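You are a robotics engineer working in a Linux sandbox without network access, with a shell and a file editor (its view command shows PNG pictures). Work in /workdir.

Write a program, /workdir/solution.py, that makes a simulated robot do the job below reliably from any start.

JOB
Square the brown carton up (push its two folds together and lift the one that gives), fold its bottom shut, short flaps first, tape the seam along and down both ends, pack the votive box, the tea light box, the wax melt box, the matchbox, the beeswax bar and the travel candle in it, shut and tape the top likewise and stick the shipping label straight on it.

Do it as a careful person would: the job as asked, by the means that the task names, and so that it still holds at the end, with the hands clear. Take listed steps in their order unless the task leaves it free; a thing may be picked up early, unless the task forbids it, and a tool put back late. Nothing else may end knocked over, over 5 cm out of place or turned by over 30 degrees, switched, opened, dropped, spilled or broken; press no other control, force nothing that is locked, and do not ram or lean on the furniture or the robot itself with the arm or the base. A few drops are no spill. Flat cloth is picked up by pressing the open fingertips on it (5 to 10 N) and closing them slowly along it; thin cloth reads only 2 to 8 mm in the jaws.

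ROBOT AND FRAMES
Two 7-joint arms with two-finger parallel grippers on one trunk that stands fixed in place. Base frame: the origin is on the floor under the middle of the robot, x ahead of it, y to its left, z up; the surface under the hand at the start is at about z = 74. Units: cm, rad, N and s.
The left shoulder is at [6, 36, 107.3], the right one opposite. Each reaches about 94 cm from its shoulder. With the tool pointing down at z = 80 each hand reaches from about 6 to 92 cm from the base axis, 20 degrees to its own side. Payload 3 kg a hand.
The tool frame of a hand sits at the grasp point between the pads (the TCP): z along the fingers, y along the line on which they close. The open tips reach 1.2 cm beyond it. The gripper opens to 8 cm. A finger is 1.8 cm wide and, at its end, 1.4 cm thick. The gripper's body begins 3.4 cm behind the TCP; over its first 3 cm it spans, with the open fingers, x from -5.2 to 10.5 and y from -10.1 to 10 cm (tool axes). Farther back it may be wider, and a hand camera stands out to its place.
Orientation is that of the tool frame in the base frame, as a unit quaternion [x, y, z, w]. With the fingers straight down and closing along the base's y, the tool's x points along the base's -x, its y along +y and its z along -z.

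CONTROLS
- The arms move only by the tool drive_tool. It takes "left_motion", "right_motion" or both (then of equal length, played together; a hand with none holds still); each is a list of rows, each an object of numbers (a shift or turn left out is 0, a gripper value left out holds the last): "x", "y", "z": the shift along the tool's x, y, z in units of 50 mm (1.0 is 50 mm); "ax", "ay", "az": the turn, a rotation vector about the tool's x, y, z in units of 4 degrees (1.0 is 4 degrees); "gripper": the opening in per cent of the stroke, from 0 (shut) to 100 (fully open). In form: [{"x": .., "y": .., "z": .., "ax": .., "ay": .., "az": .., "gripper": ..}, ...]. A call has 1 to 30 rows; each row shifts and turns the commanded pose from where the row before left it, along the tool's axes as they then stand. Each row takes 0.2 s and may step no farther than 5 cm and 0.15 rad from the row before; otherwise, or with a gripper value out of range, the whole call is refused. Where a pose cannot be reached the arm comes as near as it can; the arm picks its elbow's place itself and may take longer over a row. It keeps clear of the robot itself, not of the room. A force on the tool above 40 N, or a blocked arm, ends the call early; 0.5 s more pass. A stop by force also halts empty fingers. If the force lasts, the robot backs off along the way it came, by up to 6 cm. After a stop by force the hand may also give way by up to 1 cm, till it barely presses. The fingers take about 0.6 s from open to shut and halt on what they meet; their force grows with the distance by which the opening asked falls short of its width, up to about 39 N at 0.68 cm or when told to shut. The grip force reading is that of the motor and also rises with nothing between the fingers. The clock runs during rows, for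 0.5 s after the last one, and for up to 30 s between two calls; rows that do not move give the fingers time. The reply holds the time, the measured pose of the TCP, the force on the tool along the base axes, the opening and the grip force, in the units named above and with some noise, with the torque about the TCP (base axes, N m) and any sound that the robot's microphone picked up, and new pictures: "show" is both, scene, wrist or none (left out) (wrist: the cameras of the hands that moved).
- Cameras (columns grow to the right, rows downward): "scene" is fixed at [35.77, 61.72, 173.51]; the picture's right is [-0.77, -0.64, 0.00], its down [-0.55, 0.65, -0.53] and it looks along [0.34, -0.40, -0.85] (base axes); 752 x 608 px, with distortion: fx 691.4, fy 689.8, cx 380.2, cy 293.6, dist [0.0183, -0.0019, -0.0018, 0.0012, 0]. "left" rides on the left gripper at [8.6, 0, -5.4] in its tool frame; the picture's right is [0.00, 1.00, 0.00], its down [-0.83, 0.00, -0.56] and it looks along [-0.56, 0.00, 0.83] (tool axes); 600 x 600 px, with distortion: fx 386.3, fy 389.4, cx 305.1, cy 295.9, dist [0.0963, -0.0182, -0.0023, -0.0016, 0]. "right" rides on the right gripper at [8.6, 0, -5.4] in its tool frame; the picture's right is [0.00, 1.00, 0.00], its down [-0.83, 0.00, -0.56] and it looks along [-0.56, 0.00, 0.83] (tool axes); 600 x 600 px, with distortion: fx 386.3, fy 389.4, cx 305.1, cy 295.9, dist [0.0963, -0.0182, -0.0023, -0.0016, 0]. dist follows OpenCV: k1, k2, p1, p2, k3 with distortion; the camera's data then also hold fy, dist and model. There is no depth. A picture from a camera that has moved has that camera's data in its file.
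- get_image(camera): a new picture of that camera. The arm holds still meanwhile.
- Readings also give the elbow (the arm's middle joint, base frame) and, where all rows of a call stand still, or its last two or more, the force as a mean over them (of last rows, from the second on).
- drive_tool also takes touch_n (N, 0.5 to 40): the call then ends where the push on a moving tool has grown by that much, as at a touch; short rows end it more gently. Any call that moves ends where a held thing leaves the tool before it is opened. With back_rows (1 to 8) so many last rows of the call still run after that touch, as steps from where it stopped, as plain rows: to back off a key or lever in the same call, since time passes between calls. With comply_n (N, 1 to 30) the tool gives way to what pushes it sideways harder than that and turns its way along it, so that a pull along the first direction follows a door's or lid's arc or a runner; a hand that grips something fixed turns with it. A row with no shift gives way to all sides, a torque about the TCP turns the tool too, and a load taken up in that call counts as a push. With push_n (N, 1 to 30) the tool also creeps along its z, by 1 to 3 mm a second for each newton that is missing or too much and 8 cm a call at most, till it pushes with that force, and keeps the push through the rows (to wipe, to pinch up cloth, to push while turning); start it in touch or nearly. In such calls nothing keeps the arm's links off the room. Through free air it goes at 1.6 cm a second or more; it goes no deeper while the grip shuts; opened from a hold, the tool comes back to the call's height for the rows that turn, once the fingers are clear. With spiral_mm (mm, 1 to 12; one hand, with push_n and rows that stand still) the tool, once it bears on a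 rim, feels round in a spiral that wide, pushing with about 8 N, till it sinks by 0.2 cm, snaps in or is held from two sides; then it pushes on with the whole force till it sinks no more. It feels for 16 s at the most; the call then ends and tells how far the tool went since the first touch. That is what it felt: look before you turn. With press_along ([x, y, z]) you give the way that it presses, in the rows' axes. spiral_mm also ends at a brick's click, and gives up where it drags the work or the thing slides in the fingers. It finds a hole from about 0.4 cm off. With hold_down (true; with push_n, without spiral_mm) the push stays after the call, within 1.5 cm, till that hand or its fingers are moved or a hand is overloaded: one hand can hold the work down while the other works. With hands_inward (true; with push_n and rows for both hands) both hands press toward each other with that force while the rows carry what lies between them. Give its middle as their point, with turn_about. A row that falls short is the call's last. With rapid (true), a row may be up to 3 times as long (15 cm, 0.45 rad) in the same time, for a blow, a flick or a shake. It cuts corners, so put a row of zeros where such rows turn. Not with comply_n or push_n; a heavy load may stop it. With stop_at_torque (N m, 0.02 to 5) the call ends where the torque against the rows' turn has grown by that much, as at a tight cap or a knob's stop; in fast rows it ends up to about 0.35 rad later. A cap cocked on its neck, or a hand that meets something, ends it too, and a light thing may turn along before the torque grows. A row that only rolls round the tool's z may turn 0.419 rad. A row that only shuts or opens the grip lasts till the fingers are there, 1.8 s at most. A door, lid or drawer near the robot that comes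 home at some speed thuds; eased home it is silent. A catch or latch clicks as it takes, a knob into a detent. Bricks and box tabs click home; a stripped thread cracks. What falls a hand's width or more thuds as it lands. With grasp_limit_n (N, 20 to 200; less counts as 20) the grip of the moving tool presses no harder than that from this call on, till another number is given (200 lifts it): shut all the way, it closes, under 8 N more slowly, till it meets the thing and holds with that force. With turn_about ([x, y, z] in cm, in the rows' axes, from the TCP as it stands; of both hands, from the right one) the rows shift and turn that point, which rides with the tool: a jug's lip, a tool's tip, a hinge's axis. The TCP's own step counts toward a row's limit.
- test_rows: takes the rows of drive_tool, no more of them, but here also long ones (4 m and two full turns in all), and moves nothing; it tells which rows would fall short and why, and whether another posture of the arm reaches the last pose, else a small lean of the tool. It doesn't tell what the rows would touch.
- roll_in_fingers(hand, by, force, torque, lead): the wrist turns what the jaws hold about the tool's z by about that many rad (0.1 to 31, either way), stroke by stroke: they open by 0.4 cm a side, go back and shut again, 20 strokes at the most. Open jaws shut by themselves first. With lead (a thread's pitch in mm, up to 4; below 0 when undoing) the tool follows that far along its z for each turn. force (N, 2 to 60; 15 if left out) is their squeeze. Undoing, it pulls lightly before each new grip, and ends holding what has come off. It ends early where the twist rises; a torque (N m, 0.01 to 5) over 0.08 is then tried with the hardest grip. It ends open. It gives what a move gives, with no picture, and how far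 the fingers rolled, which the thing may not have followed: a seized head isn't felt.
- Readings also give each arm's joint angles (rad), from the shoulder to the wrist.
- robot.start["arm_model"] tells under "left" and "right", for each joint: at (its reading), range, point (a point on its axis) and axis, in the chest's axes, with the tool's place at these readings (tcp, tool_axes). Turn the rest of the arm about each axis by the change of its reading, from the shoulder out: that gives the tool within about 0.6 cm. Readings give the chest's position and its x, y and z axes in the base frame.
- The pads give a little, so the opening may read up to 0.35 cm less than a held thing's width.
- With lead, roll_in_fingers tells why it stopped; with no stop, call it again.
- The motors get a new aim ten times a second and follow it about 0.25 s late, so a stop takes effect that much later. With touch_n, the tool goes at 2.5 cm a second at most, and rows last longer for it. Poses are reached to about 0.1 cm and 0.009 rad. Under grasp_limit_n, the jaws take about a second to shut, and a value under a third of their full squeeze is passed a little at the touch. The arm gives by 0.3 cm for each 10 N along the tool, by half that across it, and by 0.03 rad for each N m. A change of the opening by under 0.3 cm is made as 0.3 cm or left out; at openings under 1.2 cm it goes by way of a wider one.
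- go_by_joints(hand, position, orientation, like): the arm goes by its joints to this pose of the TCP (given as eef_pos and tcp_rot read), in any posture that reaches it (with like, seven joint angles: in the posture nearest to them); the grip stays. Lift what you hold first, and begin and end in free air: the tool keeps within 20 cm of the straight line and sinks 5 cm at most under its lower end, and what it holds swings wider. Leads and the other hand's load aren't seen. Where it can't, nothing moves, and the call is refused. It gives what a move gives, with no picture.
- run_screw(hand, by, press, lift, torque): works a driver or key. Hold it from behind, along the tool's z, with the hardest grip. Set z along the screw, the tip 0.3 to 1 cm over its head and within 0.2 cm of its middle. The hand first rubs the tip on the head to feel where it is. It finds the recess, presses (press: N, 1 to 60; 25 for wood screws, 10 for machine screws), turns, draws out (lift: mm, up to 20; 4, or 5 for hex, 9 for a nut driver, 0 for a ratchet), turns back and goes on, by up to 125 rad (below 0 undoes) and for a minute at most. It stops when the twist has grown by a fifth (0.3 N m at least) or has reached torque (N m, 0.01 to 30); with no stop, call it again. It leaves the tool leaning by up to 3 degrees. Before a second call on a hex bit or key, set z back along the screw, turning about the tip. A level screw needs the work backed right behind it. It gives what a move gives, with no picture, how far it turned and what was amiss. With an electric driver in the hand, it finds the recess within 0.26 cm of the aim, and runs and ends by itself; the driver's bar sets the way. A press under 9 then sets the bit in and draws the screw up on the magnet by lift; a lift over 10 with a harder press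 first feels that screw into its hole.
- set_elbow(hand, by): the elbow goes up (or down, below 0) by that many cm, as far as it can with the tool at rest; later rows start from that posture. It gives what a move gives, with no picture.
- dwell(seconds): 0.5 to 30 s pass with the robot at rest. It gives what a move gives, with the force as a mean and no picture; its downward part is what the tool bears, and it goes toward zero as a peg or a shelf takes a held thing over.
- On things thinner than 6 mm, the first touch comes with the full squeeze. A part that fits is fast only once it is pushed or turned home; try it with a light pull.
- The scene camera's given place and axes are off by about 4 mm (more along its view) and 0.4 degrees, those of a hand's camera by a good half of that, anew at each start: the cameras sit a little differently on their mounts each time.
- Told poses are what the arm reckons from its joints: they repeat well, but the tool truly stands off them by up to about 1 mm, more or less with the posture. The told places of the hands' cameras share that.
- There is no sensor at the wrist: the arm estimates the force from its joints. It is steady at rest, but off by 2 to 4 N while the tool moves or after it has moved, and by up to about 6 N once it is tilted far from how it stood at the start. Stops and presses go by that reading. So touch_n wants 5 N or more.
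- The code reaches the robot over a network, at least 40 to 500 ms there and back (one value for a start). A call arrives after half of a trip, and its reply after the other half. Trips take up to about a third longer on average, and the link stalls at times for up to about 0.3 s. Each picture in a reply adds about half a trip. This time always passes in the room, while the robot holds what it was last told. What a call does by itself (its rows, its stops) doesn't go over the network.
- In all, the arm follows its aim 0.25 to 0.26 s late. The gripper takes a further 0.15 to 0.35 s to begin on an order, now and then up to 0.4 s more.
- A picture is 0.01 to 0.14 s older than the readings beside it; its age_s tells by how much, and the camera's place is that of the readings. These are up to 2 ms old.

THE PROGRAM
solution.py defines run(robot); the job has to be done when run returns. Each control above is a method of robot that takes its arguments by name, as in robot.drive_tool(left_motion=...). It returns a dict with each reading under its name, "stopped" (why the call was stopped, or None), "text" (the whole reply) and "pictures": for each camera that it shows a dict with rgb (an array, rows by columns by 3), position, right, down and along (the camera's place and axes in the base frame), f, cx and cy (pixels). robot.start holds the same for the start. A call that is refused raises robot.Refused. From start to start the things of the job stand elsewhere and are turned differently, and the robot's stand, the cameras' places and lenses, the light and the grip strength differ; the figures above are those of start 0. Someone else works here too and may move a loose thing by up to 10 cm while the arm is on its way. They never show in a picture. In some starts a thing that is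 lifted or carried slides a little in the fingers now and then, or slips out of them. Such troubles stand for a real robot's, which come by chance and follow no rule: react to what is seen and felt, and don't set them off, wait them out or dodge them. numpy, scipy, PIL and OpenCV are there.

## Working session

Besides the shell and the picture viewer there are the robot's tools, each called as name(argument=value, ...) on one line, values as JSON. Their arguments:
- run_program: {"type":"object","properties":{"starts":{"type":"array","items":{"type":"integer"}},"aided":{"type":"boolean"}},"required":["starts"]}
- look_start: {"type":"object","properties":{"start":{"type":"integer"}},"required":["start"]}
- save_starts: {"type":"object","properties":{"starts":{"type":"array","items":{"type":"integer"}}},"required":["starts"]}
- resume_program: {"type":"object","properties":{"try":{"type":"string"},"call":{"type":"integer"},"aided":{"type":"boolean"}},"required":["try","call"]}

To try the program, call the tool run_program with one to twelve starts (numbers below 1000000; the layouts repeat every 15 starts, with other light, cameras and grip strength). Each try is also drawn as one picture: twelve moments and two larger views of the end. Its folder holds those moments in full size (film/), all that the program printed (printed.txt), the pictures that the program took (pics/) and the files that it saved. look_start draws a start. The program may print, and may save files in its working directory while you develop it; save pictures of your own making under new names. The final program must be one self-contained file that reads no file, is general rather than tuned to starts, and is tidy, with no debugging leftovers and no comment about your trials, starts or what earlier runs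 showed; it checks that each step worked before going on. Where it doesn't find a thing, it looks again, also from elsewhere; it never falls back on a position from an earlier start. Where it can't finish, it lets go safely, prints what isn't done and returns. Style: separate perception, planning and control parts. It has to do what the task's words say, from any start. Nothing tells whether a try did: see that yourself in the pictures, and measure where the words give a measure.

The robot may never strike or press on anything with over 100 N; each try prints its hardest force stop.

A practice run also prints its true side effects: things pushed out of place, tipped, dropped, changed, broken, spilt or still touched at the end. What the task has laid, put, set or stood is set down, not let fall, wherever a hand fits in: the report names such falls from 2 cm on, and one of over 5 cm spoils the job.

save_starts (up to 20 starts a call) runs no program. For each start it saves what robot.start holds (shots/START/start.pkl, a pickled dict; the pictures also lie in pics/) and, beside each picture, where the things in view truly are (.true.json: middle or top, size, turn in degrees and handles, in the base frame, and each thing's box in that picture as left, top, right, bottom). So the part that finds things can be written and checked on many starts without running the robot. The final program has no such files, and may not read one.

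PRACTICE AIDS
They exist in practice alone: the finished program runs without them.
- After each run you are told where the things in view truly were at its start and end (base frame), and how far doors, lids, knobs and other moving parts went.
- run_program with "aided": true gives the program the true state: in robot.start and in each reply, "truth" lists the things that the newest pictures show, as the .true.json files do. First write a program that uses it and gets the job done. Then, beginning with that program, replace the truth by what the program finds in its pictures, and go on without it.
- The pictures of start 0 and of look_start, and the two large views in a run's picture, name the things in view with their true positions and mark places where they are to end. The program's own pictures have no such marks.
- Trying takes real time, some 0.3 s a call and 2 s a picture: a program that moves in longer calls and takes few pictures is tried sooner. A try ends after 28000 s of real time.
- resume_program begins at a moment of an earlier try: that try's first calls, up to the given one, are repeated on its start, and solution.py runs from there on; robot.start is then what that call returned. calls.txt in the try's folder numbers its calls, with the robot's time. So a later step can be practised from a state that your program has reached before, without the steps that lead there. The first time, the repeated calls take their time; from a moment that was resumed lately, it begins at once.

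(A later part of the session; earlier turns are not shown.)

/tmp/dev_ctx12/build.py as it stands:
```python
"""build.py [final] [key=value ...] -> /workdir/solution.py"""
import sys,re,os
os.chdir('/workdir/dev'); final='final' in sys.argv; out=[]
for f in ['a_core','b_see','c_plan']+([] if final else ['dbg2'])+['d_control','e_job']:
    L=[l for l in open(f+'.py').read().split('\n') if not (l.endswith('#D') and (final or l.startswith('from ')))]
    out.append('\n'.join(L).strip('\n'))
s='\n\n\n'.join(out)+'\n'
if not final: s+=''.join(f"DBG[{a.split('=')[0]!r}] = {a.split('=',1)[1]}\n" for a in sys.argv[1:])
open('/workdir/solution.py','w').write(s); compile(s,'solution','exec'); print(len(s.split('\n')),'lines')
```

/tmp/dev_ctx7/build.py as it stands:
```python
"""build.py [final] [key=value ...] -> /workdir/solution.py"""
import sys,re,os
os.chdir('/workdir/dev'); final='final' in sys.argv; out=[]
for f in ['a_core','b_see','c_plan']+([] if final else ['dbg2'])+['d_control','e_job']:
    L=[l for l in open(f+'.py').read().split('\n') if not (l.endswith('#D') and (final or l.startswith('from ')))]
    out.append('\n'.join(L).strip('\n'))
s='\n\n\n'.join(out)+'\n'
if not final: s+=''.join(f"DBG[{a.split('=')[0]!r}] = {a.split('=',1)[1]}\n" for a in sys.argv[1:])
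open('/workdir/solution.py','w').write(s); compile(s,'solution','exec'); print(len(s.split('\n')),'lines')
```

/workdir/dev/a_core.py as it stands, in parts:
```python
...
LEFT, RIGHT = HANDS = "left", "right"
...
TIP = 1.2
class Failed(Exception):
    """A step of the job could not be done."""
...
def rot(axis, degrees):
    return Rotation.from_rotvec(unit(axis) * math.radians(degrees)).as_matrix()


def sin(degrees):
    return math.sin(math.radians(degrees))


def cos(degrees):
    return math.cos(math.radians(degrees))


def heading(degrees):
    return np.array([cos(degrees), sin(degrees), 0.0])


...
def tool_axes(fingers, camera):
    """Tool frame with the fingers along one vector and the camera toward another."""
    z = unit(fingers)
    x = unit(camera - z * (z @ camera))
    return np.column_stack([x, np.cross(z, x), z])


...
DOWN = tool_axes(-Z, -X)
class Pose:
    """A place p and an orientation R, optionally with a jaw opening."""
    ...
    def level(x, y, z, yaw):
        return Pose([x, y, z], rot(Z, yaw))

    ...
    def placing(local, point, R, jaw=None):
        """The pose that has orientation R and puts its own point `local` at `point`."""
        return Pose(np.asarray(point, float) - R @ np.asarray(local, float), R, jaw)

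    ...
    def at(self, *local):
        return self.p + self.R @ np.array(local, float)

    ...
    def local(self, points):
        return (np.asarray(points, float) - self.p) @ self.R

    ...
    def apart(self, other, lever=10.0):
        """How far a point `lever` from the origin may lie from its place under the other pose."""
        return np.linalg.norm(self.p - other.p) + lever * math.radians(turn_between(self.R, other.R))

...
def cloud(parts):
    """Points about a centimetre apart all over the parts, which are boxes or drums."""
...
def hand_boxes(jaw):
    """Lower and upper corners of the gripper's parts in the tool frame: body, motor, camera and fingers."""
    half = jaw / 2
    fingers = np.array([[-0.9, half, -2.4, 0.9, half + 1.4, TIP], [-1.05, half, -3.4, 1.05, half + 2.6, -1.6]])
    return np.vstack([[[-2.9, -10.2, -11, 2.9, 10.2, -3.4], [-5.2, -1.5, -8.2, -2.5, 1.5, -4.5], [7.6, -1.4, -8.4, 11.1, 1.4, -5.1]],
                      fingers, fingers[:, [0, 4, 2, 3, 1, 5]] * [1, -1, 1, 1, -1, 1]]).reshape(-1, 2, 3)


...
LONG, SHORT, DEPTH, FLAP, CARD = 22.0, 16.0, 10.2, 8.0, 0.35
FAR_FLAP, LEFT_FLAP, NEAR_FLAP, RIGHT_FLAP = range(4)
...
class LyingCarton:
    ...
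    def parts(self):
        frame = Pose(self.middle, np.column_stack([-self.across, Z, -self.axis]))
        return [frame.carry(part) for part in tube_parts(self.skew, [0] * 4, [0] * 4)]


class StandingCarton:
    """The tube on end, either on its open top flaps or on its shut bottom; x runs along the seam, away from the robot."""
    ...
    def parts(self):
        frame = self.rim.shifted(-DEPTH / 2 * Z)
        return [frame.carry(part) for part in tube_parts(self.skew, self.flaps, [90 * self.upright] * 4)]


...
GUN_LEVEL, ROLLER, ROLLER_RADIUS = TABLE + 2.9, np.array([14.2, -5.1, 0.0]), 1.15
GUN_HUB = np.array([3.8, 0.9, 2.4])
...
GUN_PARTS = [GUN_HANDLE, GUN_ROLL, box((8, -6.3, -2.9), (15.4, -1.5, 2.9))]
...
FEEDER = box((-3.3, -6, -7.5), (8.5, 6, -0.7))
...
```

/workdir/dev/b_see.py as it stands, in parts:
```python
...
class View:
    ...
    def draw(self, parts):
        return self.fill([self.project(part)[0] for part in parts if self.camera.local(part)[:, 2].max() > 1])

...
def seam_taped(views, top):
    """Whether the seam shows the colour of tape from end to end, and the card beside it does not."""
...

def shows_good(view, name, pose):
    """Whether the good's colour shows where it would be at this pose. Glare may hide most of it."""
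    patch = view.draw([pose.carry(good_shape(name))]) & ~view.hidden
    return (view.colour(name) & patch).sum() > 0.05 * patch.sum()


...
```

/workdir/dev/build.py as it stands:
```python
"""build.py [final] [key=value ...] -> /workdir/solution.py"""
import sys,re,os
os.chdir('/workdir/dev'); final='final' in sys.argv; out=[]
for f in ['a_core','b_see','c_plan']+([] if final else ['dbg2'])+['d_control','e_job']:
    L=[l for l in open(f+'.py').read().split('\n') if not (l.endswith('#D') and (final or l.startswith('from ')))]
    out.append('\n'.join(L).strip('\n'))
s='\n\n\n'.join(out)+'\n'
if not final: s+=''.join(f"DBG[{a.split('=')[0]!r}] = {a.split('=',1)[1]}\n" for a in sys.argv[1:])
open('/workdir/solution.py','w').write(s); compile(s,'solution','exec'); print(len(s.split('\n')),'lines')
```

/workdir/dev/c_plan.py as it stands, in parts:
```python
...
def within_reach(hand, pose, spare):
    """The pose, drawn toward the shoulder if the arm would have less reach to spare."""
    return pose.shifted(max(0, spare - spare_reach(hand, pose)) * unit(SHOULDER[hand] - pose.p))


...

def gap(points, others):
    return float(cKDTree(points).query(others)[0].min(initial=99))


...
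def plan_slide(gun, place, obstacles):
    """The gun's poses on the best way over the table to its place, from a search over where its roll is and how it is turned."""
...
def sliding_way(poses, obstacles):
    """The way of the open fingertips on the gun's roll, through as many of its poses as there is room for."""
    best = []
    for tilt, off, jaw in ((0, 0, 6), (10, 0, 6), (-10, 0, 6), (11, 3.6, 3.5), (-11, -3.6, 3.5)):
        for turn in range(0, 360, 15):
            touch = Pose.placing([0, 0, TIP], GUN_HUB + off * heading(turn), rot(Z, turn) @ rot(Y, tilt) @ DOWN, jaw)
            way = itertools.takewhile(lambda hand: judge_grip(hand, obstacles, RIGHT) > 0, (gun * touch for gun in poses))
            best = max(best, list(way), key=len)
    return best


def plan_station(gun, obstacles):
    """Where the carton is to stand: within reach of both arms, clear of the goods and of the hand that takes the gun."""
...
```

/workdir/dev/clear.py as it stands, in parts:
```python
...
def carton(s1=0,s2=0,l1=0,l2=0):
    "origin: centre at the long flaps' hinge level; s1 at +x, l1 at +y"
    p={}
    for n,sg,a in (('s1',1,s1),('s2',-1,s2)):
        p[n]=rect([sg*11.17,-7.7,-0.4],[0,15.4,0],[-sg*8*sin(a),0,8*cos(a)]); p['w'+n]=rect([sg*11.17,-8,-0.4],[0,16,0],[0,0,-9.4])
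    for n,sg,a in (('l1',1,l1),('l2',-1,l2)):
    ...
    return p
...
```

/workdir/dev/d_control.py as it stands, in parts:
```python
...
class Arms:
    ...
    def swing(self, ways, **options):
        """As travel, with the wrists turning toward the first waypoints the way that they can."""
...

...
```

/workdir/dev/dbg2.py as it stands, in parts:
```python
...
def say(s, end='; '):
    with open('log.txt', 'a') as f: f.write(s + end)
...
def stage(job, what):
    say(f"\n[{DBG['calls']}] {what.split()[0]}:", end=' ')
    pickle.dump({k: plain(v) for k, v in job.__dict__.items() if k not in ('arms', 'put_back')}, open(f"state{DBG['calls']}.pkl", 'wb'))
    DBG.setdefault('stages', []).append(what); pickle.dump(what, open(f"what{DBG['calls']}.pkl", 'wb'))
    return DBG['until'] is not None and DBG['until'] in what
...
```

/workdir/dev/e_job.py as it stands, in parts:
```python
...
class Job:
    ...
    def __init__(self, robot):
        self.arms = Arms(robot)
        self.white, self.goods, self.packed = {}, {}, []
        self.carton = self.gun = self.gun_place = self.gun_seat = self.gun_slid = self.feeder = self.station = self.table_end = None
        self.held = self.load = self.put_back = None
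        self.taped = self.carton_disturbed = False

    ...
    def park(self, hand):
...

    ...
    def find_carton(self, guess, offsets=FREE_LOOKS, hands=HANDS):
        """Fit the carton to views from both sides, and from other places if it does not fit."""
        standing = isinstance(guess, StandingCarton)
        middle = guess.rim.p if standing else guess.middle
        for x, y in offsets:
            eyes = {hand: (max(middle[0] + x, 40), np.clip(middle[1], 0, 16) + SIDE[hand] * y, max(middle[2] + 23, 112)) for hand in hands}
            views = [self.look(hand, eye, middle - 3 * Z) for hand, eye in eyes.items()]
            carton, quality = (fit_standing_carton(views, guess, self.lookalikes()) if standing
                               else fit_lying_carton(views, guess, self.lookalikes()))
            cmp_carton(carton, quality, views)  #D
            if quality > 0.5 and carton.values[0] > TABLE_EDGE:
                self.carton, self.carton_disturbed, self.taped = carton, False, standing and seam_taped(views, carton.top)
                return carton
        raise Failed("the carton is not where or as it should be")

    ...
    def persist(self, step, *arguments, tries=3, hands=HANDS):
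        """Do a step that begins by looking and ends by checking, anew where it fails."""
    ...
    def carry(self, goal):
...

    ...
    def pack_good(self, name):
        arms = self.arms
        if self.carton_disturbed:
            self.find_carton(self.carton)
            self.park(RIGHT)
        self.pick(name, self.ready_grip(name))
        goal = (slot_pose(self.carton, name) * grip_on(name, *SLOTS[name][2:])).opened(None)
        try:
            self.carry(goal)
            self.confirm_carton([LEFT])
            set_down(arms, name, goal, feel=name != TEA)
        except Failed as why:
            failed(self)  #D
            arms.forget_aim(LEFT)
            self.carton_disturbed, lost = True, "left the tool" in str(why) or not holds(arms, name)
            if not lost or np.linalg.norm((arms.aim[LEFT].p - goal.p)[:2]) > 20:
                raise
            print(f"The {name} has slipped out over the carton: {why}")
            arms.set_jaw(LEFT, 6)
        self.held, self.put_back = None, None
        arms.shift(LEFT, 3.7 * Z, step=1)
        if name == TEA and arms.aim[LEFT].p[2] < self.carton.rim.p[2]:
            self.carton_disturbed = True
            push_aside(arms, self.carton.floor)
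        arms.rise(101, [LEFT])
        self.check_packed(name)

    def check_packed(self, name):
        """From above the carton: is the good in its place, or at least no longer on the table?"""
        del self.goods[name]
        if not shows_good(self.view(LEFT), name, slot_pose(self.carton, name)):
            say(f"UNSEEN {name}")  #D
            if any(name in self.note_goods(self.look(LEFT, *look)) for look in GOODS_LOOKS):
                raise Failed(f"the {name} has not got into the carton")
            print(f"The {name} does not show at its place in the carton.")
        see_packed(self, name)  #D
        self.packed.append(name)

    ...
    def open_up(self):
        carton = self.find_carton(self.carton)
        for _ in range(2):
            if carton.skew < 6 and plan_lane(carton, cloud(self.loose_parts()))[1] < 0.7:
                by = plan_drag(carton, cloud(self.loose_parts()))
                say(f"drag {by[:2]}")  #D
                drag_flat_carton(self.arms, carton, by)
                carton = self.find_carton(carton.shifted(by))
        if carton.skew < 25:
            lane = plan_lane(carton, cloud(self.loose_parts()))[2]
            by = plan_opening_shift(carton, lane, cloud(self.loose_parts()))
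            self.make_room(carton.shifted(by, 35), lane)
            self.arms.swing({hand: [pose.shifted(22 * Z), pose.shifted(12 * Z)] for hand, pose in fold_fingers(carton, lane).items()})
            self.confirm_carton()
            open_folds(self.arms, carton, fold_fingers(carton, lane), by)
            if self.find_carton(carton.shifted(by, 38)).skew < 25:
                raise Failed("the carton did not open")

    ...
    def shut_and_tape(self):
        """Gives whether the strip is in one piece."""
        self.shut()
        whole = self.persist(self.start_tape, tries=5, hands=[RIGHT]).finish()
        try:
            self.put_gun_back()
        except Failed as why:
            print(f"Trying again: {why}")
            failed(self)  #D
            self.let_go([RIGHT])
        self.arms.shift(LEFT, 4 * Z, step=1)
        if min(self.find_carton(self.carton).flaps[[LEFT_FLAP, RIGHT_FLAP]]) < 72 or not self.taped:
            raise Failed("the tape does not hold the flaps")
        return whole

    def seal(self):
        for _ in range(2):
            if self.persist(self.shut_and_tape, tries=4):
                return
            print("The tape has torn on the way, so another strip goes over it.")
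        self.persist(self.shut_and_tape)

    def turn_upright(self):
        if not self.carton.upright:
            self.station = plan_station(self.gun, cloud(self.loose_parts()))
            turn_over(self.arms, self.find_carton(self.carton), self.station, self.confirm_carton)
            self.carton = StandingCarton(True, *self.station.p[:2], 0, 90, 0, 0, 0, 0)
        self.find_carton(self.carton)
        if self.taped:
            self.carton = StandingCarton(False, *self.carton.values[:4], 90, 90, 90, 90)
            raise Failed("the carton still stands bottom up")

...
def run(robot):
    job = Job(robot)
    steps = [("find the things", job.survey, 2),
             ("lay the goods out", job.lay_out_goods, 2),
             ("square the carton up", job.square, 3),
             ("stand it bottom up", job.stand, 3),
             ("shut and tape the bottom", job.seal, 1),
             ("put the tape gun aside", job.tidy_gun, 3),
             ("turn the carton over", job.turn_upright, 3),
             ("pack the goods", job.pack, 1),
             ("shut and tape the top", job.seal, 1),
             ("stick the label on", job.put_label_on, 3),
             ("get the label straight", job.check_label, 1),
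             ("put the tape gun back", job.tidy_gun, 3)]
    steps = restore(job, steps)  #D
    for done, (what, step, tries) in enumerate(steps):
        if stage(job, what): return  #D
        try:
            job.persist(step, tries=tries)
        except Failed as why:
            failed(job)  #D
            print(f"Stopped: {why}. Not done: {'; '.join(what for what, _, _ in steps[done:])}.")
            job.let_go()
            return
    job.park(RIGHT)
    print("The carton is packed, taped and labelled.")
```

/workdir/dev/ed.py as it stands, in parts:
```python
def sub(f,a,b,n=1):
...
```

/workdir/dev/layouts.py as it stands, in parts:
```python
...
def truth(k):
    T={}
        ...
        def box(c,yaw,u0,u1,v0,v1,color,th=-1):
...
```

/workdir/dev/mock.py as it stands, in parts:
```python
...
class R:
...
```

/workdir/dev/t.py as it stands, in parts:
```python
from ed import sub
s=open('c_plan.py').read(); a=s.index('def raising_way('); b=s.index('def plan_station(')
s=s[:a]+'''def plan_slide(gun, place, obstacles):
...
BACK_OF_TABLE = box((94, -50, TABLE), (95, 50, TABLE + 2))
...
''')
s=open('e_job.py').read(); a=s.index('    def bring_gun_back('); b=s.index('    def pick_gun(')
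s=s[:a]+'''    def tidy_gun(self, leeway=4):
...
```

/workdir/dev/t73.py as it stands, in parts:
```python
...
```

```bash
cd /workdir/dev; cat > p_.py <<'E'
from ed import sub
sub('b_see.py','''def shows_good(''','''def tail_taped(views, top, end):
    """Whether tape runs well down the far end wall (1) or the near one (-1): its colour is deeper than the card's on both sides."""
    x = end * (LONG / 2 + CARD)

    def saturation(view, y, z):
        patch = view.draw([top.carry(box((x, y - 0.8, z - 0.25), (x, y + 0.8, z + 0.25)))]) & ~view.hidden
        return np.median(view.saturation[patch]) if patch.any() else np.nan

    return any(all(saturation(view, 0, z) - saturation(view, y, z) > 0.05 for y in (-5, 5) for z in (-2, -3, -4))
               for view in views if end * top.local(view.camera.p)[0] > abs(x))


def shows_good(''')
sub('c_plan.py','''def gap(points, others):''','''def beyond_far_wall(top):
    """The left hand with its camera out beyond the carton's far wall, looking back at it."""
    e1 = top.R[:, 0]
    return within_reach(LEFT, Pose(top.at(LONG / 2 + 8, 1, 13), tool_axes(sin(20) * e1 - cos(20) * Z, e1), 8), 2)


def gap(points, others):''')
sub('c_plan.py','''    for tilt, off, jaw in ((0, 0, 6), (10, 0, 6), (-10, 0, 6), (11, 3.6, 3.5), (-11, -3.6, 3.5)):
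        for turn in range(0, 360, 15):
            touch = Pose.placing([0, 0, TIP], GUN_HUB + off * heading(turn), rot(Z, turn) @ rot(Y, tilt) @ DOWN, jaw)
''','''    for tilt, off, jaw in ((0, 0, 6), (10, 0, 6), (11, 3.6, 3.5), (23, 3.6, 3.5), (35, 3.6, 3.5)):
        for side, turn in itertools.product((1, -1), range(0, 360, 15)):
            tip = GUN_HUB + side * off * heading(turn) + 0.9 * sin(tilt) * Z
            touch = Pose.placing([0, 0, TIP], tip, rot(Z, turn) @ rot(Y, side * tilt) @ DOWN, jaw)
''')
sub('e_job.py','''        self.white, self.goods, self.packed = {}, {}, []
''','''        self.white, self.goods, self.packed, self.carton_views, self.doubts = {}, {}, [], [], []
''')
sub('e_job.py','self.taped = self.carton_disturbed = False','self.carton_disturbed = False')
sub('e_job.py','self.carton, self.carton_disturbed, self.taped = carton, False, standing and seam_taped(views, carton.top)','self.carton, self.carton_disturbed, self.carton_views = carton, False, views')
sub('e_job.py','''            print(f"The {name} does not show at its place in the carton.")''','''            self.doubts.append(f"the {name} does not show at its place in the carton")''')
sub('e_job.py','''        """Gives whether the strip is in one piece."""''','''        """Gives whether the strip is in one piece and runs down both ends."""''')
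sub('e_job.py','''        if min(self.find_carton(self.carton).flaps[[LEFT_FLAP, RIGHT_FLAP]]) < 72 or not self.taped:
            raise Failed("the tape does not hold the flaps")
        return whole

    def seal(self):
        for _ in range(2):
            if self.persist(self.shut_and_tape, tries=4):
                return
            print("The tape has torn on the way, so another strip goes over it.")
        self.persist(self.shut_and_tape)
''','''        carton = self.find_carton(self.carton)
        if min(carton.flaps[[LEFT_FLAP, RIGHT_FLAP]]) < 72 or not seam_taped(self.carton_views, carton.top):
            raise Failed("the tape does not hold the flaps")
        self.arms.swing({LEFT: [beyond_far_wall(carton.top)]})
        views = [*self.carton_views, self.view(LEFT)]
        self.park(LEFT)
        say(f"whole{whole:d} tails{[int(tail_taped(views, carton.top, end)) for end in (1, -1)]}")  #D
        return whole and all(tail_taped(views, carton.top, end) for end in (1, -1))

    def seal(self):
        for _ in range(3):
            if self.persist(self.shut_and_tape, tries=4):
                return
            print("The strip has torn on the way, or does not show on both end walls.")
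        self.doubts.append(f"the tape on the {'top' if self.carton.upright else 'bottom'} may be torn or too short")
''')
sub('e_job.py','''        self.find_carton(self.carton)
        if self.taped:
''','''        carton = self.find_carton(self.carton)
        if seam_taped(self.carton_views, carton.top):
''')
sub('e_job.py','StandingCarton(False, *self.carton.values[:4], 90, 90, 90, 90)','StandingCarton(False, *carton.values[:4], 90, 90, 90, 90)')
sub('e_job.py','''    print("The carton is packed, taped and labelled.")''','''    print(f"The carton is shut and labelled, but {'; '.join(job.doubts)}." if job.doubts else "The carton is packed, taped and labelled.")''')
sub('dbg2.py',"not in ('arms', 'put_back')","not in ('arms', 'put_back', 'carton_views')")
E
./rp p_.py; cat mock.py | head -50; ./rp t73.py | head -1
cat > t_tow2.py <<'E'
import time,sys
from c_plan import *
from layouts import truth
rng=np.random.default_rng(int(sys.argv[1])); tot=ok=0
for k in range(int(sys.argv[1]),15,4):
    T=truth(k)
    if 'red tape gun' not in T or 'shipping label' not in T: continue
    g=T['red tape gun']; l=T['shipping label']
    place=Pose.level(*g['centre'],g['yaw']); feeder=Pose.level(*l['centre'],l['yaw']+90).carry(FEEDER)
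    st=plan_station(place,cloud([place.carry(p) for p in GUN_PARTS])); out=[]
    for up in (False,True):
        c=StandingCarton(up,st.p[0]+0.5,st.p[1]-1,-5,90,90,90,90,90)
        hold=Pose.placing([0,0,TIP],c.top.at(-2,0,0.2),rot(Y,-29)@tool_axes(-Z,-X),8)
        obs=cloud([*c.parts(),feeder,BACK_OF_TABLE,*[hold.carry(box(*b)) for b in hand_boxes(8)]]); tree=cKDTree(cloud([*c.parts(),feeder])); n=0
        for _ in range(80):
            if n==4: break
            if n<1: gun=Pose.level(rng.uniform(82,89),rng.uniform(-25,-5),GUN_LEVEL,rng.uniform(-60,-10))
            elif n<3: gun=Pose.level(rng.uniform(78,88),rng.uniform(-3,10),GUN_LEVEL,rng.uniform(-135,-55))
            else: gun=Pose.level(rng.uniform(78,88),rng.uniform(10,22),GUN_LEVEL,rng.uniform(-135,-55))
            if tree.query(cloud([gun.carry(p) for p in GUN_PARTS]))[0].min()<0.6: continue
            n+=1; t=time.time(); s=f'({gun.p[0]:.0f},{gun.p[1]:.0f},{gun.yaw:.0f})'; tot+=1; worst=9
            for it in range(6):
                if gun.apart(place)<3: s=s+f'ok{it}' +('' if worst>0.45 else f'w{worst:.1f}'); ok+=1; break
                poses=plan_slide(gun,place,obs); way=sliding_way(poses,obs)
                if len(way)<2: s+='NOWAY'; break
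                worst=min(worst,*(tree.query(cloud([q.carry(p) for p in GUN_PARTS]))[0].min() for q in poses[1:len(way)]))
                gun=poses[len(way)-1]
            else: s+='FAIL'
            out.append(s+(f' {time.time()-t:.0f}s' if time.time()-t>20 else ''))
        print(k,up,' '.join(out),flush=True); out=[]
print(ok,tot)
E
(timeout 500 ./rp t_tow2.py 0 > /tmp/g0 2>&1 &) ; timeout 500 ./rp t_tow2.py 1 > /tmp/g1 2>&1; sleep 20; cat /tmp/g0 /tmp/g1
```

```text
"""Dry run of solution.py: kinematic robot, perception replaced by nominal answers; prints reach problems."""
import sys,os,pickle,types,numpy as np
from layouts import truth
os.makedirs('/tmp/mock',exist_ok=True); os.chdir('/tmp/mock')
G={}; exec(compile(open('/workdir/solution.py').read(),'solution.py','exec'),G); globals().update({k:v for k,v in G.items() if k[0]!='_'})
k=int(sys.argv[1]); T={**truth(k+15),**truth(k)}; S=pickle.load(open(f'/workdir/shots/{k}/start.pkl','rb'))
if 'DBG' in G: G['DBG'].update(resume=None,until=None); G['failed']=lambda j:__import__('traceback').print_exc(limit=-2); G['say']=G['keep']=G['tlog']=G['rep']=G['cmp_flat']=G['cmp_carton']=G['see_packed']=lambda *a,**k:None
class R:
    Refused=type('Refused',(Exception,),{}); start=S; n=0; t=0
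    P={h:reported_pose(S,h) for h in HANDS}; w={h:8 for h in HANDS}
    def reply(s):
        s.n+=1; r=dict(stopped=None,text='heard: snap' if 'cut' in [t.name for t in __import__('traceback').extract_stack()] else 'heard: rip',pictures=S['pictures'])
        for h in HANDS: r.update({h+'_eef_pos':s.P[h].p,h+'_tcp_rot':Rotation.from_matrix(s.P[h].R).as_quat(),h+'_force':[0,0,0],h+'_torque':[0,0,0],h+'_finger_force':25,h+'_gripper_width':s.w[h],h+'_elbow':S[h+'_elbow'],h+'_joint angles':S[h+'_joint angles']})
        return r
    def check(s,h):
        import traceback
        sp,ro=spare_reach(h,s.P[h]),wrist_roll(h,s.P[h]); f=[t.name for t in traceback.extract_stack()][-7:-3]
        if sp<0.5 and (h,f[0],f[1]) not in seen: seen.add((h,f[0],f[1])); print(' reach',h,f,s.P[h].p.round(),round(sp,1))
    def drive_tool(s,**a):
        for h in HANDS:
            for r in a.get(h+'_motion',[]):
                d=np.array([r[c] for c in 'xyz'])*5; v=np.array([r['a'+c] for c in 'xyz'])*np.radians(4); assert np.linalg.norm(d)<=5 and np.linalg.norm(v)<=.15
                s.P[h]=s.P[h]*Pose(d,Rotation.from_rotvec(v).as_matrix()); s.check(h)
                if 'gripper' in r:
                    s.w[h]=r['gripper']/12.5
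                    if not r['gripper']: s.w[h]=2.2 if h==RIGHT else SIZE[G['cur']][1] if 'cur' in G else 0
        s.t+=0.8+0.2*len(a.get('left_motion') or a['right_motion']); return s.reply()
    def go_by_joints(s,hand,position,orientation,like): s.P[hand]=Pose(position,Rotation.from_quat(orientation).as_matrix()); s.check(hand); s.t+=3; return s.reply()
    def get_image(s,camera): s.n+=1; return dict(text='',pictures=S['pictures'])
    def test_rows(s,**a): return dict(text='')
    def dwell(s,seconds): return s.reply()
seen=set(); t=T['brown carton']; yaw=t['yaw']+90; c0=LyingCarton(*(np.array(t['centre'])-11*heading(yaw+90))[:2],yaw,2)
g=T.get('red tape gun',dict(centre=[74,-22],yaw=5)); gun=Pose.level(*g['centre'][:2],GUN_LEVEL,g['yaw']); lab=Pose.level(*T['shipping label']['centre'],T['shipping label']['yaw']+90)
goods={n:Pose.level(*T[n]['centre'][:2],74,T[n]['yaw']) for n in SIZE}
G.update(View=lambda *a:types.SimpleNamespace(white=1),find_flat_carton=lambda v:c0,fit_lying_carton=lambda v,g,*a,**k:(g,1),fit_standing_carton=lambda v,g,*a,**k:(g,1),
  agreement=lambda *a:1,seam_taped=lambda v,t:__import__('traceback').extract_stack()[-3].name=='shut_and_tape',find_table_end=lambda v:62,fit_gun_seat=lambda *a:(np.zeros(4),1),shows_good=lambda *a:True,fit_gun=lambda *a:(gun,1),fit_label=lambda v,z=None:(lab if z is None else Pose.level(63,5.5,z,0),1),find_goods=lambda v,names,*a,**k:{n:goods[n] for n in names})
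exec(open('/workdir/dev/mock_extra.py').read())
J=G['Job']; pk,mv=J.pick,J.move_good
def pick(s,name,*a): G['cur']=name; return pk(s,name,*a)
def move(s,name,grip,place): mv(s,name,grip,place); goods[name]=place
J.pick,J.move_good=pick,move
sc=G['set_creases']
def creases(*a):
    try: sc(*a)
    except G['Failed']: pass
G['set_creases']=creases
r=R(); G['run'](r); print(r.n,'calls',round(r.t),'s')
[([87.0, -11.0], -31), ([86.0, -12.0], -33), ([85.0, -13.0], -41), ([83.0, -14.0], -49), ([82.0, -16.0], -41), ([80.0, -16.0], -33), ([78.0, -15.0], -25), ([77.0, -16.0], -17), ([77.0, -17.0], -9), ([77.0, -17.0], -1), ([78.0, -18.0], 7)]
0 False (82,-9,-14)ok1 (84,6,-92)NOWAY (87,-3,-77)ok2 (84,15,-55)NOWAY
0 True (89,-11,-27)ok1 (85,2,-124)ok2 (85,4,-110)NOWAY (83,21,-60)NOWAY
4 False (85,-14,-44)ok1 (84,1,-104)ok2 (87,-0,-85)ok2 (79,20,-72)NOWAY
4 True (84,-22,-37)ok1 (86,-0,-131)ok2 (82,-0,-128)ok2 (84,14,-81)NOWAY
10 16
1 False (89,-19,-39)ok1 (86,2,-91)NOWAY (83,-1,-103)ok2 (80,13,-75)NOWAY
1 True (84,-15,-11)ok1 (88,6,-92)NOWAY (83,-1,-85)ok1 (86,17,-62)NOWAY
5 False (82,-14,-37)ok1 (83,4,-75)NOWAY (79,8,-80)NOWAY (86,12,-71)NOWAY
5 True (84,-12,-20)ok1 (88,-1,-96)ok1 (87,2,-88)ok3 (86,21,-82)NOWAY
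8 16
```

```bash
cd /workdir/dev; sed -i "s/  agreement=lambda \*a:1,seam_taped=lambda v,t:__import__('traceback').extract_stack()\[-3\].name=='shut_and_tape',/  agreement=lambda *a:1,tail_taped=lambda *a:True,seam_taped=lambda v,t:__import__('traceback').extract_stack()[-2].name=='shut_and_tape',/" mock.py; python build.py; timeout 300 ./rp mock.py 3 | tail -5
```

```text
2343 lines
The carton is packed, taped and labelled.
547 calls 1073 s
```

run_program(starts=[77,78,79,80,81,82,83,84,85,86,87,88], aided=true)

```text
start 77: the program ran to its end; ended at 1068 s after 575 calls; force stops 0; side effects: none; picture: runs/098_start77/film.png
truly, at the start (base frame, cm): brown carton middle [68.4, 16.9, 74.2], turned -76.0 degrees; votive box middle [72.4, 55.6, 76.1], turned 105.0 degrees; brown carton inside top [64.1, 15.8, 82.3], turned -76.0 degrees; tea light box middle [83.7, 33.5, 75.7], turned 95.0 degrees; wax melt box middle [77.0, 46.0, 75.4], turned -102.0 degrees; matchbox middle [86.3, 49.3, 74.9], turned -145.0 degrees; beeswax bar middle [73.1, 35.5, 75.1], turned -20.0 degrees; travel candle middle [59.3, 40.7, 75.8], turned -84.0 degrees; shipping label middle [76.7, -35.9, 81.5], turned -87.0 degrees; bell arm middle [24.0, 71.0, 77.5], turned 0.0 degrees; vane wheel middle [35.0, 86.0, 80.6], turned 0.0 degrees; brown carton back bottom flap middle [63.4, -0.8, 75.1], turned to 0.0 degrees (shut 90.0, open 0.0); brown carton right bottom flap middle [64.5, -3.7, 74.5], turned to -0.0 degrees (shut 90.0, open 0.0); brown carton front bottom flap middle [59.5, 14.7, 74.2], turned to 0.0 degrees (shut 90.0, open 0.0); brown carton back wall middle [72.2, 1.4, 75.1], turned to 178.0 degrees (shut 90.0, open 0.0); brown carton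 left bottom flap middle [59.2, 17.7, 74.8], turned to 0.0 degrees (shut 90.0, open 0.0)
truly, at the end (base frame, cm): brown carton middle [61.3, 17.5, 79.2], turned 0.0 degrees; shipping label middle [60.8, 5.6, 84.5], turned -90.0 degrees; brown carton left top flap middle [54.4, 9.4, 83.9], turned to 90.0 degrees (shut 90.0, open 0.0); brown carton front top flap middle [61.3, 13.4, 84.3], turned to 90.3 degrees (shut 90.0, open 0.0); brown carton left wall middle [50.3, 9.3, 79.2], turned to 88.3 degrees (shut 90.0, open 0.0); brown carton back top flap middle [61.8, 5.2, 84.3], turned to 90.1 degrees (shut 90.0, open 0.0); brown carton right top flap middle [68.7, 9.2, 83.9], turned to 90.0 degrees (shut 90.0, open 0.0); brown carton front bottom flap middle [61.3, 13.4, 74.2], turned to 90.0 degrees (shut 90.0, open 0.0); brown carton back wall middle [61.8, 1.1, 79.2], turned to 91.7 degrees (shut 90.0, open 0.0); brown carton right wall middle [72.7, 9.3, 79.2], turned to 88.3 degrees (shut 90.0, open 0.0); brown carton back bottom flap middle [61.8, 5.2, 74.2], turned to 90.0 degrees (shut 90.0, open 0.0)
truly, parts that move: brown carton back bottom flap turns from 90 (shut) to 0 (open) degrees: 0 at the start, -2.6 to 90.3 on the way, 90 at the end; brown carton right bottom flap turns from 90 (shut) to 0 (open) degrees: -0 at the start, -0 to 120.7 on the way, 89.8 at the end; brown carton front bottom flap turns from 90 (shut) to 0 (open) degrees: 0 at the start, -1.5 to 90.3 on the way, 90 at the end; brown carton back wall turns from 90 (shut) to 0 (open) degrees: 178 at the start, 45 to 178 on the way, 91.7 at the end; brown carton left bottom flap turns from 90 (shut) to 0 (open) degrees: 0 at the start, 0 to 119.2 on the way, 89.7 at the end; brown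 carton left wall turns from 90 (shut) to 0 (open) degrees: 2 at the start, 2 to 110.4 on the way, 88.3 at the end; brown carton left top flap turns from 90 (shut) to 0 (open) degrees: 0 at the start, -0.7 to 119.9 on the way, 90 at the end; brown carton front top flap turns from 90 (shut) to 0 (open) degrees: 0 at the start, -90.6 to 90.3 on the way, 90.3 at the end
Trying again: the goods are not where they were seen
Trying again: the goods are not where they were seen
Trying again: the goods are not where they were seen
Trying again: the goods are not where they were seen
The carton is packed, taped and labelled.

start 78: the program ran to its end; ended at 1313 s after 674 calls; force stops 0; side effects: none; picture: runs/098_start78/film.png
truly, at the start (base frame, cm): brown carton middle [71.1, 8.8, 74.2], turned -81.0 degrees; votive box middle [60.5, 31.1, 76.1], turned 55.0 degrees; brown carton inside top [66.7, 8.1, 82.3], turned -81.0 degrees; tea light box middle [79.3, 29.5, 75.7], turned -174.0 degrees; wax melt box middle [82.7, 50.9, 75.4], turned -12.0 degrees; matchbox middle [78.5, 40.7, 74.9], turned 83.0 degrees; beeswax bar middle [89.4, 19.3, 75.1], turned -179.0 degrees; travel candle middle [63.3, 45.2, 75.8], turned -115.0 degrees; shipping label middle [72.3, -44.7, 81.5], turned -94.0 degrees; brown carton left bottom flap middle [62.0, 10.4, 74.8], turned to 0.0 degrees (shut 90.0, open 0.0); brown carton front bottom flap middle [62.1, 7.3, 74.2], turned to 0.0 degrees (shut 90.0, open 0.0); brown carton back bottom flap middle [64.7, -8.4, 75.1], turned to 0.0 degrees (shut 90.0, open 0.0); brown carton left wall middle [70.6, 11.8, 74.8], turned to 2.0 degrees (shut 90.0, open 0.0); brown carton right bottom flap middle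 [65.6, -11.4, 74.5], turned to -0.0 degrees (shut 90.0, open 0.0)
truly, at the end (base frame, cm): brown carton middle [63.4, 15.9, 79.2], turned -1.0 degrees; shipping label middle [63.3, 4.1, 84.5], turned -92.0 degrees; brown carton left top flap middle [56.4, 8.0, 83.9], turned to 90.0 degrees (shut 90.0, open 0.0); brown carton front top flap middle [63.3, 11.8, 84.3], turned to 90.3 degrees (shut 90.0, open 0.0); brown carton left wall middle [52.4, 7.9, 79.2], turned to 87.7 degrees (shut 90.0, open 0.0); brown carton back top flap middle [63.8, 3.6, 84.3], turned to 90.1 degrees (shut 90.0, open 0.0); brown carton right top flap middle [70.7, 7.4, 83.9], turned to 90.0 degrees (shut 90.0, open 0.0); brown carton front bottom flap middle [63.3, 11.8, 74.2], turned to 90.0 degrees (shut 90.0, open 0.0); brown carton back wall middle [63.7, -0.5, 79.2], turned to 92.3 degrees (shut 90.0, open 0.0); brown carton right wall middle [74.7, 7.4, 79.2], turned to 87.7 degrees (shut 90.0, open 0.0); brown carton back bottom flap middle [63.8, 3.6, 74.2], turned to 90.0 degrees (shut 90.0, open 0.0)
truly, parts that move: brown carton left bottom flap turns from 90 (shut) to 0 (open) degrees: 0 at the start, 0 to 122.7 on the way, 89.7 at the end; brown carton front bottom flap turns from 90 (shut) to 0 (open) degrees: 0 at the start, -1.5 to 90.3 on the way, 90 at the end; brown carton back bottom flap turns from 90 (shut) to 0 (open) degrees: 0 at the start, -2.8 to 90.3 on the way, 90 at the end; brown carton left wall turns from 90 (shut) to 0 (open) degrees: 2 at the start, 2 to 108.5 on the way, 87.7 at the end; brown carton right bottom flap turns from 90 (shut) to 0 (open) degrees: -0 at the start, -0 to 119.7 on the way, 89.7 at the end; brown carton left top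 flap turns from 90 (shut) to 0 (open) degrees: 0 at the start, -0.7 to 118.5 on the way, 90 at the end; brown carton front top flap turns from 90 (shut) to 0 (open) degrees: 0 at the start, -90.3 to 90.3 on the way, 90.3 at the end; brown carton back top flap turns from 90 (shut) to 0 (open) degrees: 0 at the start, -90.1 to 90.3 on the way, 90.1 at the end
Trying again: stopped in row 5 (left hand): the held thing left the tool; the commanded pose is now the measured one
Trying again: the gun has slid in the fingers
Trying again: no tape was laid on the far wall
The carton is packed, taped and labelled.

start 79: the program ran to its end; ended at 1178 s after 584 calls; force stops 0; side effects: none; picture: runs/098_start79/film.png
truly, at the start (base frame, cm): brown carton middle [72.3, 7.5, 74.2], turned -97.0 degrees; votive box middle [82.1, 49.9, 76.1], turned 56.0 degrees; brown carton inside top [67.9, 8.1, 82.3], turned -97.0 degrees; tea light box middle [70.1, 39.2, 75.7], turned -96.0 degrees; wax melt box middle [70.7, 26.1, 75.4], turned -119.0 degrees; matchbox middle [92.1, 23.2, 74.9], turned 19.0 degrees; beeswax bar middle [81.2, 24.3, 75.1], turned -156.0 degrees; travel candle middle [61.5, 46.6, 75.8], turned 169.0 degrees; shipping label middle [80.3, -47.3, 81.5], turned -97.0 degrees; brown carton back bottom flap middle [61.2, -7.2, 75.1], turned to 0.0 degrees (shut 90.0, open 0.0); brown carton right bottom flap middle [61.3, -10.2, 74.5], turned to -0.0 degrees (shut 90.0, open 0.0); brown carton back wall middle [70.3, -8.4, 75.1], turned to 178.0 degrees (shut 90.0, open 0.0); brown carton right wall middle [69.9, -11.4, 74.5], turned to 2.0 degrees (shut 90.0, open 0.0); brown carton left bottom flap middle [64.0, 11.6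, 74.8], turned to 0.0 degrees (shut 90.0, open 0.0); brown carton back top flap middle [79.4, -9.5, 75.1], turned to 0.0 degrees (shut 90.0, open 0.0); brown carton right top flap middle [78.6, -12.4, 74.5], turned to -0.0 degrees (shut 90.0, open 0.0)
truly, at the end (base frame, cm): brown carton middle [62.6, 16.1, 79.2], turned -2.0 degrees; shipping label middle [62.1, 4.2, 84.5], turned -92.0 degrees; brown carton left top flap middle [55.3, 8.3, 83.9], turned to 90.0 degrees (shut 90.0, open 0.0); brown carton front top flap middle [62.5, 12.0, 84.3], turned to 90.3 degrees (shut 90.0, open 0.0); brown carton left wall middle [51.3, 8.4, 79.2], turned to 89.0 degrees (shut 90.0, open 0.0); brown carton back top flap middle [62.4, 3.8, 84.3], turned to 90.1 degrees (shut 90.0, open 0.0); brown carton right top flap middle [69.5, 7.6, 83.9], turned to 90.0 degrees (shut 90.0, open 0.0); brown carton front bottom flap middle [62.5, 12.0, 74.2], turned to 90.0 degrees (shut 90.0, open 0.0); brown carton back wall middle [62.2, -0.3, 79.2], turned to 91.0 degrees (shut 90.0, open 0.0); brown carton right wall middle [73.6, 7.5, 79.2], turned to 89.0 degrees (shut 90.0, open 0.0); brown carton back bottom flap middle [62.4, 3.8, 74.2], turned to 90.0 degrees (shut 90.0, open 0.0)
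truly, parts that move: brown carton back bottom flap turns from 90 (shut) to 0 (open) degrees: 0 at the start, -2.5 to 90.3 on the way, 90 at the end; brown carton right bottom flap turns from 90 (shut) to 0 (open) degrees: -0 at the start, -0 to 117.2 on the way, 89.7 at the end; brown carton back wall turns from 90 (shut) to 0 (open) degrees: 178 at the start, 45 to 178 on the way, 91 at the end; brown carton right wall turns from 90 (shut) to 0 (open) degrees: 2 at the start, 2 to 135 on the way, 89 at the end; brown carton left bottom flap turns from 90 (shut) to 0 (open) degrees: 0 at the start, 0 to 111 on the way, 89.7 at the end; brown carton back top flap turns from 90 (shut) to 0 (open) degrees: 0 at the start, -90.8 to 90.3 on the way, 90.1 at the end; brown carton right top flap turns from 90 (shut) to 0 (open) degrees: -0 at the start, -0 to 124.5 on the way, 90 at the end; brown carton front bottom flap turns from 90 (shut) to 0 (open) degrees: 0 at the start, -1.5 to 90.3 on the way, 90 at the end
The carton is packed, taped and labelled.

start 80: the program ran to its end; ended at 875 s after 493 calls; force stops 0; side effects: none; picture: runs/098_start80/film.png
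truly, at the start (base frame, cm): brown carton middle [73.0, 18.0, 74.2], turned -90.0 degrees; votive box middle [61.6, 35.3, 76.1], turned 82.0 degrees; brown carton inside top [68.5, 18.0, 82.3], turned -90.0 degrees; tea light box middle [67.4, 52.5, 75.7], turned 165.0 degrees; wax melt box middle [83.0, 57.3, 75.4], turned -156.0 degrees; matchbox middle [76.6, 33.6, 74.9], turned -75.0 degrees; beeswax bar middle [91.4, 19.4, 75.1], turned -45.0 degrees; travel candle middle [56.2, 49.1, 75.8], turned -73.0 degrees; shipping label middle [77.5, -34.0, 81.5], turned -90.0 degrees; brown carton back bottom flap middle [63.9, 2.0, 75.1], turned to 0.0 degrees (shut 90.0, open 0.0); brown carton right bottom flap middle [64.3, -1.0, 74.5], turned to -0.0 degrees (shut 90.0, open 0.0); brown carton back wall middle [73.0, 2.0, 75.1], turned to 178.0 degrees (shut 90.0, open 0.0); brown carton right wall middle [73.0, -1.0, 74.5], turned to 2.0 degrees (shut 90.0, open 0.0); brown carton front bottom flap middle [63.9, 18.0, 74.2], turned to 0.0 degrees (shut 90.0, open 0.0); brown carton left bottom flap middle [64.3, 21.0, 74.8], turned to 0.0 degrees (shut 90.0, open 0.0); red tape gun middle [73.9, -19.1, 76.9], turned 10.0 degrees
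truly, at the end (base frame, cm): brown carton middle [63.0, 12.5, 87.1], turned 171.0 degrees; votive box middle [61.6, 35.3, 76.1], turned 82.0 degrees; tea light box middle [67.4, 52.5, 75.7], turned 165.0 degrees; wax melt box middle [83.0, 57.3, 75.4], turned -156.0 degrees; matchbox middle [76.6, 33.6, 74.9], turned -75.0 degrees; beeswax bar middle [58.2, 59.7, 75.1], turned -120.0 degrees; travel candle middle [56.2, 49.1, 75.8], turned -73.0 degrees; shipping label middle [77.5, -34.0, 81.5], turned -90.0 degrees; brown carton front bottom flap middle [62.5, 9.3, 94.7], turned to 53.0 degrees (shut 90.0, open 0.0); brown carton back bottom flap middle [60.4, -0.4, 94.7], turned to 53.0 degrees (shut 90.0, open 0.0); brown carton right bottom flap middle [54.4, 5.4, 91.9], turned to 88.8 degrees (shut 90.0, open 0.0); brown carton left bottom flap middle [68.5, 3.5, 91.9], turned to 88.8 degrees (shut 90.0, open 0.0); brown carton right wall middle [50.4, 6.2, 87.1], turned to 87.9 degrees (shut 90.0, open 0.0); brown carton back wall middle [59.9, -3.6, 87.1], turned to 92.1 degrees (shut 90.0, open 0.0); brown carton left wall middle [72.5, 2.7, 87.1], turned to 87.9 degrees (shut 90.0, open 0.0); brown carton front top flap middle [63.0, 12.4, 78.0], turned to 1.1 degrees (shut 90.0, open 0.0)
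truly, parts that move: brown carton back bottom flap turns from 90 (shut) to 0 (open) degrees: 0 at the start, -2.6 to 90.3 on the way, 53 at the end; brown carton right bottom flap turns from 90 (shut) to 0 (open) degrees: -0 at the start, -0 to 122.5 on the way, 88.8 at the end; brown carton back wall turns from 90 (shut) to 0 (open) degrees: 178 at the start, 45 to 178 on the way, 92.1 at the end; brown carton right wall turns from 90 (shut) to 0 (open) degrees: 2 at the start, 2 to 135 on the way, 87.9 at the end; brown carton front bottom flap turns from 90 (shut) to 0 (open) degrees: 0 at the start, -1.5 to 90.3 on the way, 53 at the end; brown carton left bottom flap turns from 90 (shut) to 0 (open) degrees: 0 at the start, 0 to 119.1 on the way, 88.8 at the end; brown carton left wall turns from 90 (shut) to 0 (open) degrees: 2 at the start, 2 to 109.9 on the way, 87.9 at the end; brown carton left top flap turns from 90 (shut) to 0 (open) degrees: 0 at the start, 0 to 0 on the way, -0 at the end
Trying again: stopped in row 13 (right hand): the held thing left the tool; the commanded pose is now the measured one
Could not put it back: the gun has slipped out of the fingers
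Trying again: the tape gun lies out of reach
Trying again: the tape gun lies out of reach
Trying again: the tape gun lies out of reach
Trying again: the tape gun lies out of reach
Trying again: the tape gun lies out of reach
Trying again: the tape gun lies out of reach
Trying again: the tape gun lies out of reach
Trying again: the tape gun lies out of reach
Trying again: the tape gun lies out of reach
Trying again: the tape gun lies out of reach
Trying again: the tape gun lies out of reach
Trying again: the tape gun lies out of reach
Trying again: the tape gun lies out of reach
Trying again: the tape gun lies out of reach
Trying again: the tape gun lies out of reach
Trying again: the tape gun lies out of reach
Trying again: the tape gun lies out of reach
Trying again: the tape gun lies out of reach
Stopped: the tape gun lies out of reach. Not done: shut and tape the bottom; put the tape gun aside; turn the carton over; pack the goods; shut and tape the top; stick the label on; get the label straight; put the tape gun back.

start 81: the program ran to its end; ended at 1164 s after 578 calls; force stops 0; side effects: none; picture: runs/098_start81/film.png
truly, at the start (base frame, cm): brown carton middle [63.2, 25.2, 74.2], turned -86.0 degrees; votive box middle [80.9, 41.4, 76.1], turned 28.0 degrees; brown carton inside top [58.8, 24.9, 82.3], turned -86.0 degrees; tea light box middle [86.2, 70.2, 75.7], turned 38.0 degrees; wax melt box middle [65.0, 47.3, 75.4], turned 169.0 degrees; matchbox middle [90.2, 32.1, 74.9], turned 159.0 degrees; beeswax bar middle [88.4, 47.3, 75.1], turned 69.0 degrees; travel candle middle [60.8, 61.8, 75.8], turned -158.0 degrees; shipping label middle [90.8, -24.8, 81.5], turned -96.0 degrees; brown carton left bottom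 flap middle [54.3, 27.7, 74.8], turned to 0.0 degrees (shut 90.0, open 0.0); brown carton front bottom flap middle [54.1, 24.6, 74.2], turned to 0.0 degrees (shut 90.0, open 0.0); brown carton back bottom flap middle [55.1, 8.7, 75.1], turned to 0.0 degrees (shut 90.0, open 0.0); brown carton left wall middle [63.0, 28.2, 74.8], turned to 2.0 degrees (shut 90.0, open 0.0); brown carton back wall middle [64.2, 9.3, 75.1], turned to 178.0 degrees (shut 90.0, open 0.0); red tape gun middle [72.1, -7.9, 76.9], turned 12.0 degrees; brown carton back top flap middle [73.4, 9.9, 75.1], turned to 0.0 degrees (shut 90.0, open 0.0)
truly, at the end (base frame, cm): brown carton middle [60.3, 20.0, 79.2], turned 0.0 degrees; shipping label middle [60.0, 8.3, 84.5], turned -90.0 degrees; brown carton left top flap middle [53.3, 12.0, 83.9], turned to 90.0 degrees (shut 90.0, open 0.0); brown carton front top flap middle [60.3, 15.9, 84.3], turned to 90.3 degrees (shut 90.0, open 0.0); brown carton left wall middle [49.3, 11.9, 79.2], turned to 88.5 degrees (shut 90.0, open 0.0); brown carton back top flap middle [60.6, 7.7, 84.3], turned to 90.1 degrees (shut 90.0, open 0.0); brown carton right top flap middle [67.6, 11.7, 83.9], turned to 90.0 degrees (shut 90.0, open 0.0); brown carton front bottom flap middle [60.3, 15.9, 74.2], turned to 90.0 degrees (shut 90.0, open 0.0); brown carton back wall middle [60.6, 3.6, 79.2], turned to 91.5 degrees (shut 90.0, open 0.0); brown carton right wall middle [71.6, 11.8, 79.2], turned to 88.5 degrees (shut 90.0, open 0.0)
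truly, parts that move: brown carton left bottom flap turns from 90 (shut) to 0 (open) degrees: 0 at the start, 0 to 127.9 on the way, 89.7 at the end; brown carton front bottom flap turns from 90 (shut) to 0 (open) degrees: 0 at the start, -1.5 to 90.3 on the way, 90 at the end; brown carton back bottom flap turns from 90 (shut) to 0 (open) degrees: 0 at the start, -2.5 to 90.3 on the way, 90 at the end; brown carton left wall turns from 90 (shut) to 0 (open) degrees: 2 at the start, 2 to 109.7 on the way, 88.5 at the end; brown carton back wall turns from 90 (shut) to 0 (open) degrees: 178 at the start, 45 to 178 on the way, 91.5 at the end; brown carton back top flap turns from 90 (shut) to 0 (open) degrees: 0 at the start, -90.4 to 90.3 on the way, 90.1 at the end; brown carton left top flap turns from 90 (shut) to 0 (open) degrees: 0 at the start, 0 to 117.6 on the way, 90 at the end; brown carton front top flap turns from 90 (shut) to 0 (open) degrees: 0 at the start, -90.8 to 90.3 on the way, 90.3 at the end
The carton is packed, taped and labelled.

start 82: the program ran to its end; ended at 1130 s after 578 calls; force stops 0; side effects: none; picture: runs/098_start82/film.png
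truly, at the start (base frame, cm): brown carton middle [68.2, 5.9, 74.2], turned -83.0 degrees; votive box middle [71.0, 35.7, 76.1], turned -68.0 degrees; brown carton inside top [63.8, 5.4, 82.3], turned -83.0 degrees; tea light box middle [63.8, 48.0, 75.7], turned 78.0 degrees; wax melt box middle [67.8, 24.4, 75.4], turned 171.0 degrees; matchbox middle [57.9, 35.2, 74.9], turned 123.0 degrees; beeswax bar middle [85.5, 29.7, 75.1], turned -145.0 degrees; travel candle middle [86.0, 17.8, 75.8], turned 178.0 degrees; shipping label middle [77.3, -46.3, 81.5], turned -115.0 degrees; brown carton back bottom flap middle [61.0, -11.0, 75.1], turned to 0.0 degrees (shut 90.0, open 0.0); brown carton back wall middle [70.0, -10.0, 75.1], turned to 178.0 degrees (shut 90.0, open 0.0); red tape gun middle [73.4, -29.6, 76.9], turned 4.0 degrees; brown carton back top flap middle [79.1, -8.9, 75.1], turned to 0.0 degrees (shut 90.0, open 0.0); brown carton left bottom flap middle [59.2, 7.9, 74.8], turned to 0.0 degrees (shut 90.0, open 0.0); brown carton front bottom flap middle [59.1, 4.8, 74.2], turned to 0.0 degrees (shut 90.0, open 0.0); brown carton left wall middle [67.9, 8.9, 74.8], turned to 2.0 degrees (shut 90.0, open 0.0)
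truly, at the end (base frame, cm): brown carton middle [62.9, 16.6, 79.2], turned -2.0 degrees; shipping label middle [62.8, 4.6, 84.5], turned -92.0 degrees; brown carton left top flap middle [55.8, 8.7, 83.9], turned to 90.0 degrees (shut 90.0, open 0.0); brown carton front top flap middle [62.8, 12.5, 84.3], turned to 90.3 degrees (shut 90.0, open 0.0); brown carton left wall middle [51.7, 8.7, 79.2], turned to 88.0 degrees (shut 90.0, open 0.0); brown carton back top flap middle [63.0, 4.3, 84.3], turned to 90.1 degrees (shut 90.0, open 0.0); brown carton right top flap middle [70.0, 8.0, 83.9], turned to 90.0 degrees (shut 90.0, open 0.0); brown carton front bottom flap middle [62.8, 12.5, 74.2], turned to 90.0 degrees (shut 90.0, open 0.0); brown carton back wall middle [62.9, 0.2, 79.2], turned to 92.0 degrees (shut 90.0, open 0.0); brown carton right wall middle [74.1, 8.0, 79.2], turned to 88.0 degrees (shut 90.0, open 0.0); brown carton back bottom flap middle [63.0, 4.3, 74.2], turned to 90.0 degrees (shut 90.0, open 0.0)
truly, parts that move: brown carton back bottom flap turns from 90 (shut) to 0 (open) degrees: 0 at the start, -2.6 to 90.3 on the way, 90 at the end; brown carton back wall turns from 90 (shut) to 0 (open) degrees: 178 at the start, 45 to 178 on the way, 92 at the end; brown carton back top flap turns from 90 (shut) to 0 (open) degrees: 0 at the start, -90.7 to 90.3 on the way, 90.1 at the end; brown carton left bottom flap turns from 90 (shut) to 0 (open) degrees: 0 at the start, 0 to 121.7 on the way, 89.7 at the end; brown carton front bottom flap turns from 90 (shut) to 0 (open) degrees: 0 at the start, -1.5 to 90.3 on the way, 90 at the end; brown carton left wall turns from 90 (shut) to 0 (open) degrees: 2 at the start, 2 to 109.4 on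 the way, 88 at the end; brown carton left top flap turns from 90 (shut) to 0 (open) degrees: 0 at the start, 0 to 116.7 on the way, 90 at the end; brown carton front top flap turns from 90 (shut) to 0 (open) degrees: 0 at the start, -89.9 to 90.3 on the way, 90.3 at the end
Trying again: stopped in row 8 (left hand): the force on the tool changed by as much as was asked; the commanded pose now lies on the row's line, as far along as the tool got
The carton is packed, taped and labelled.

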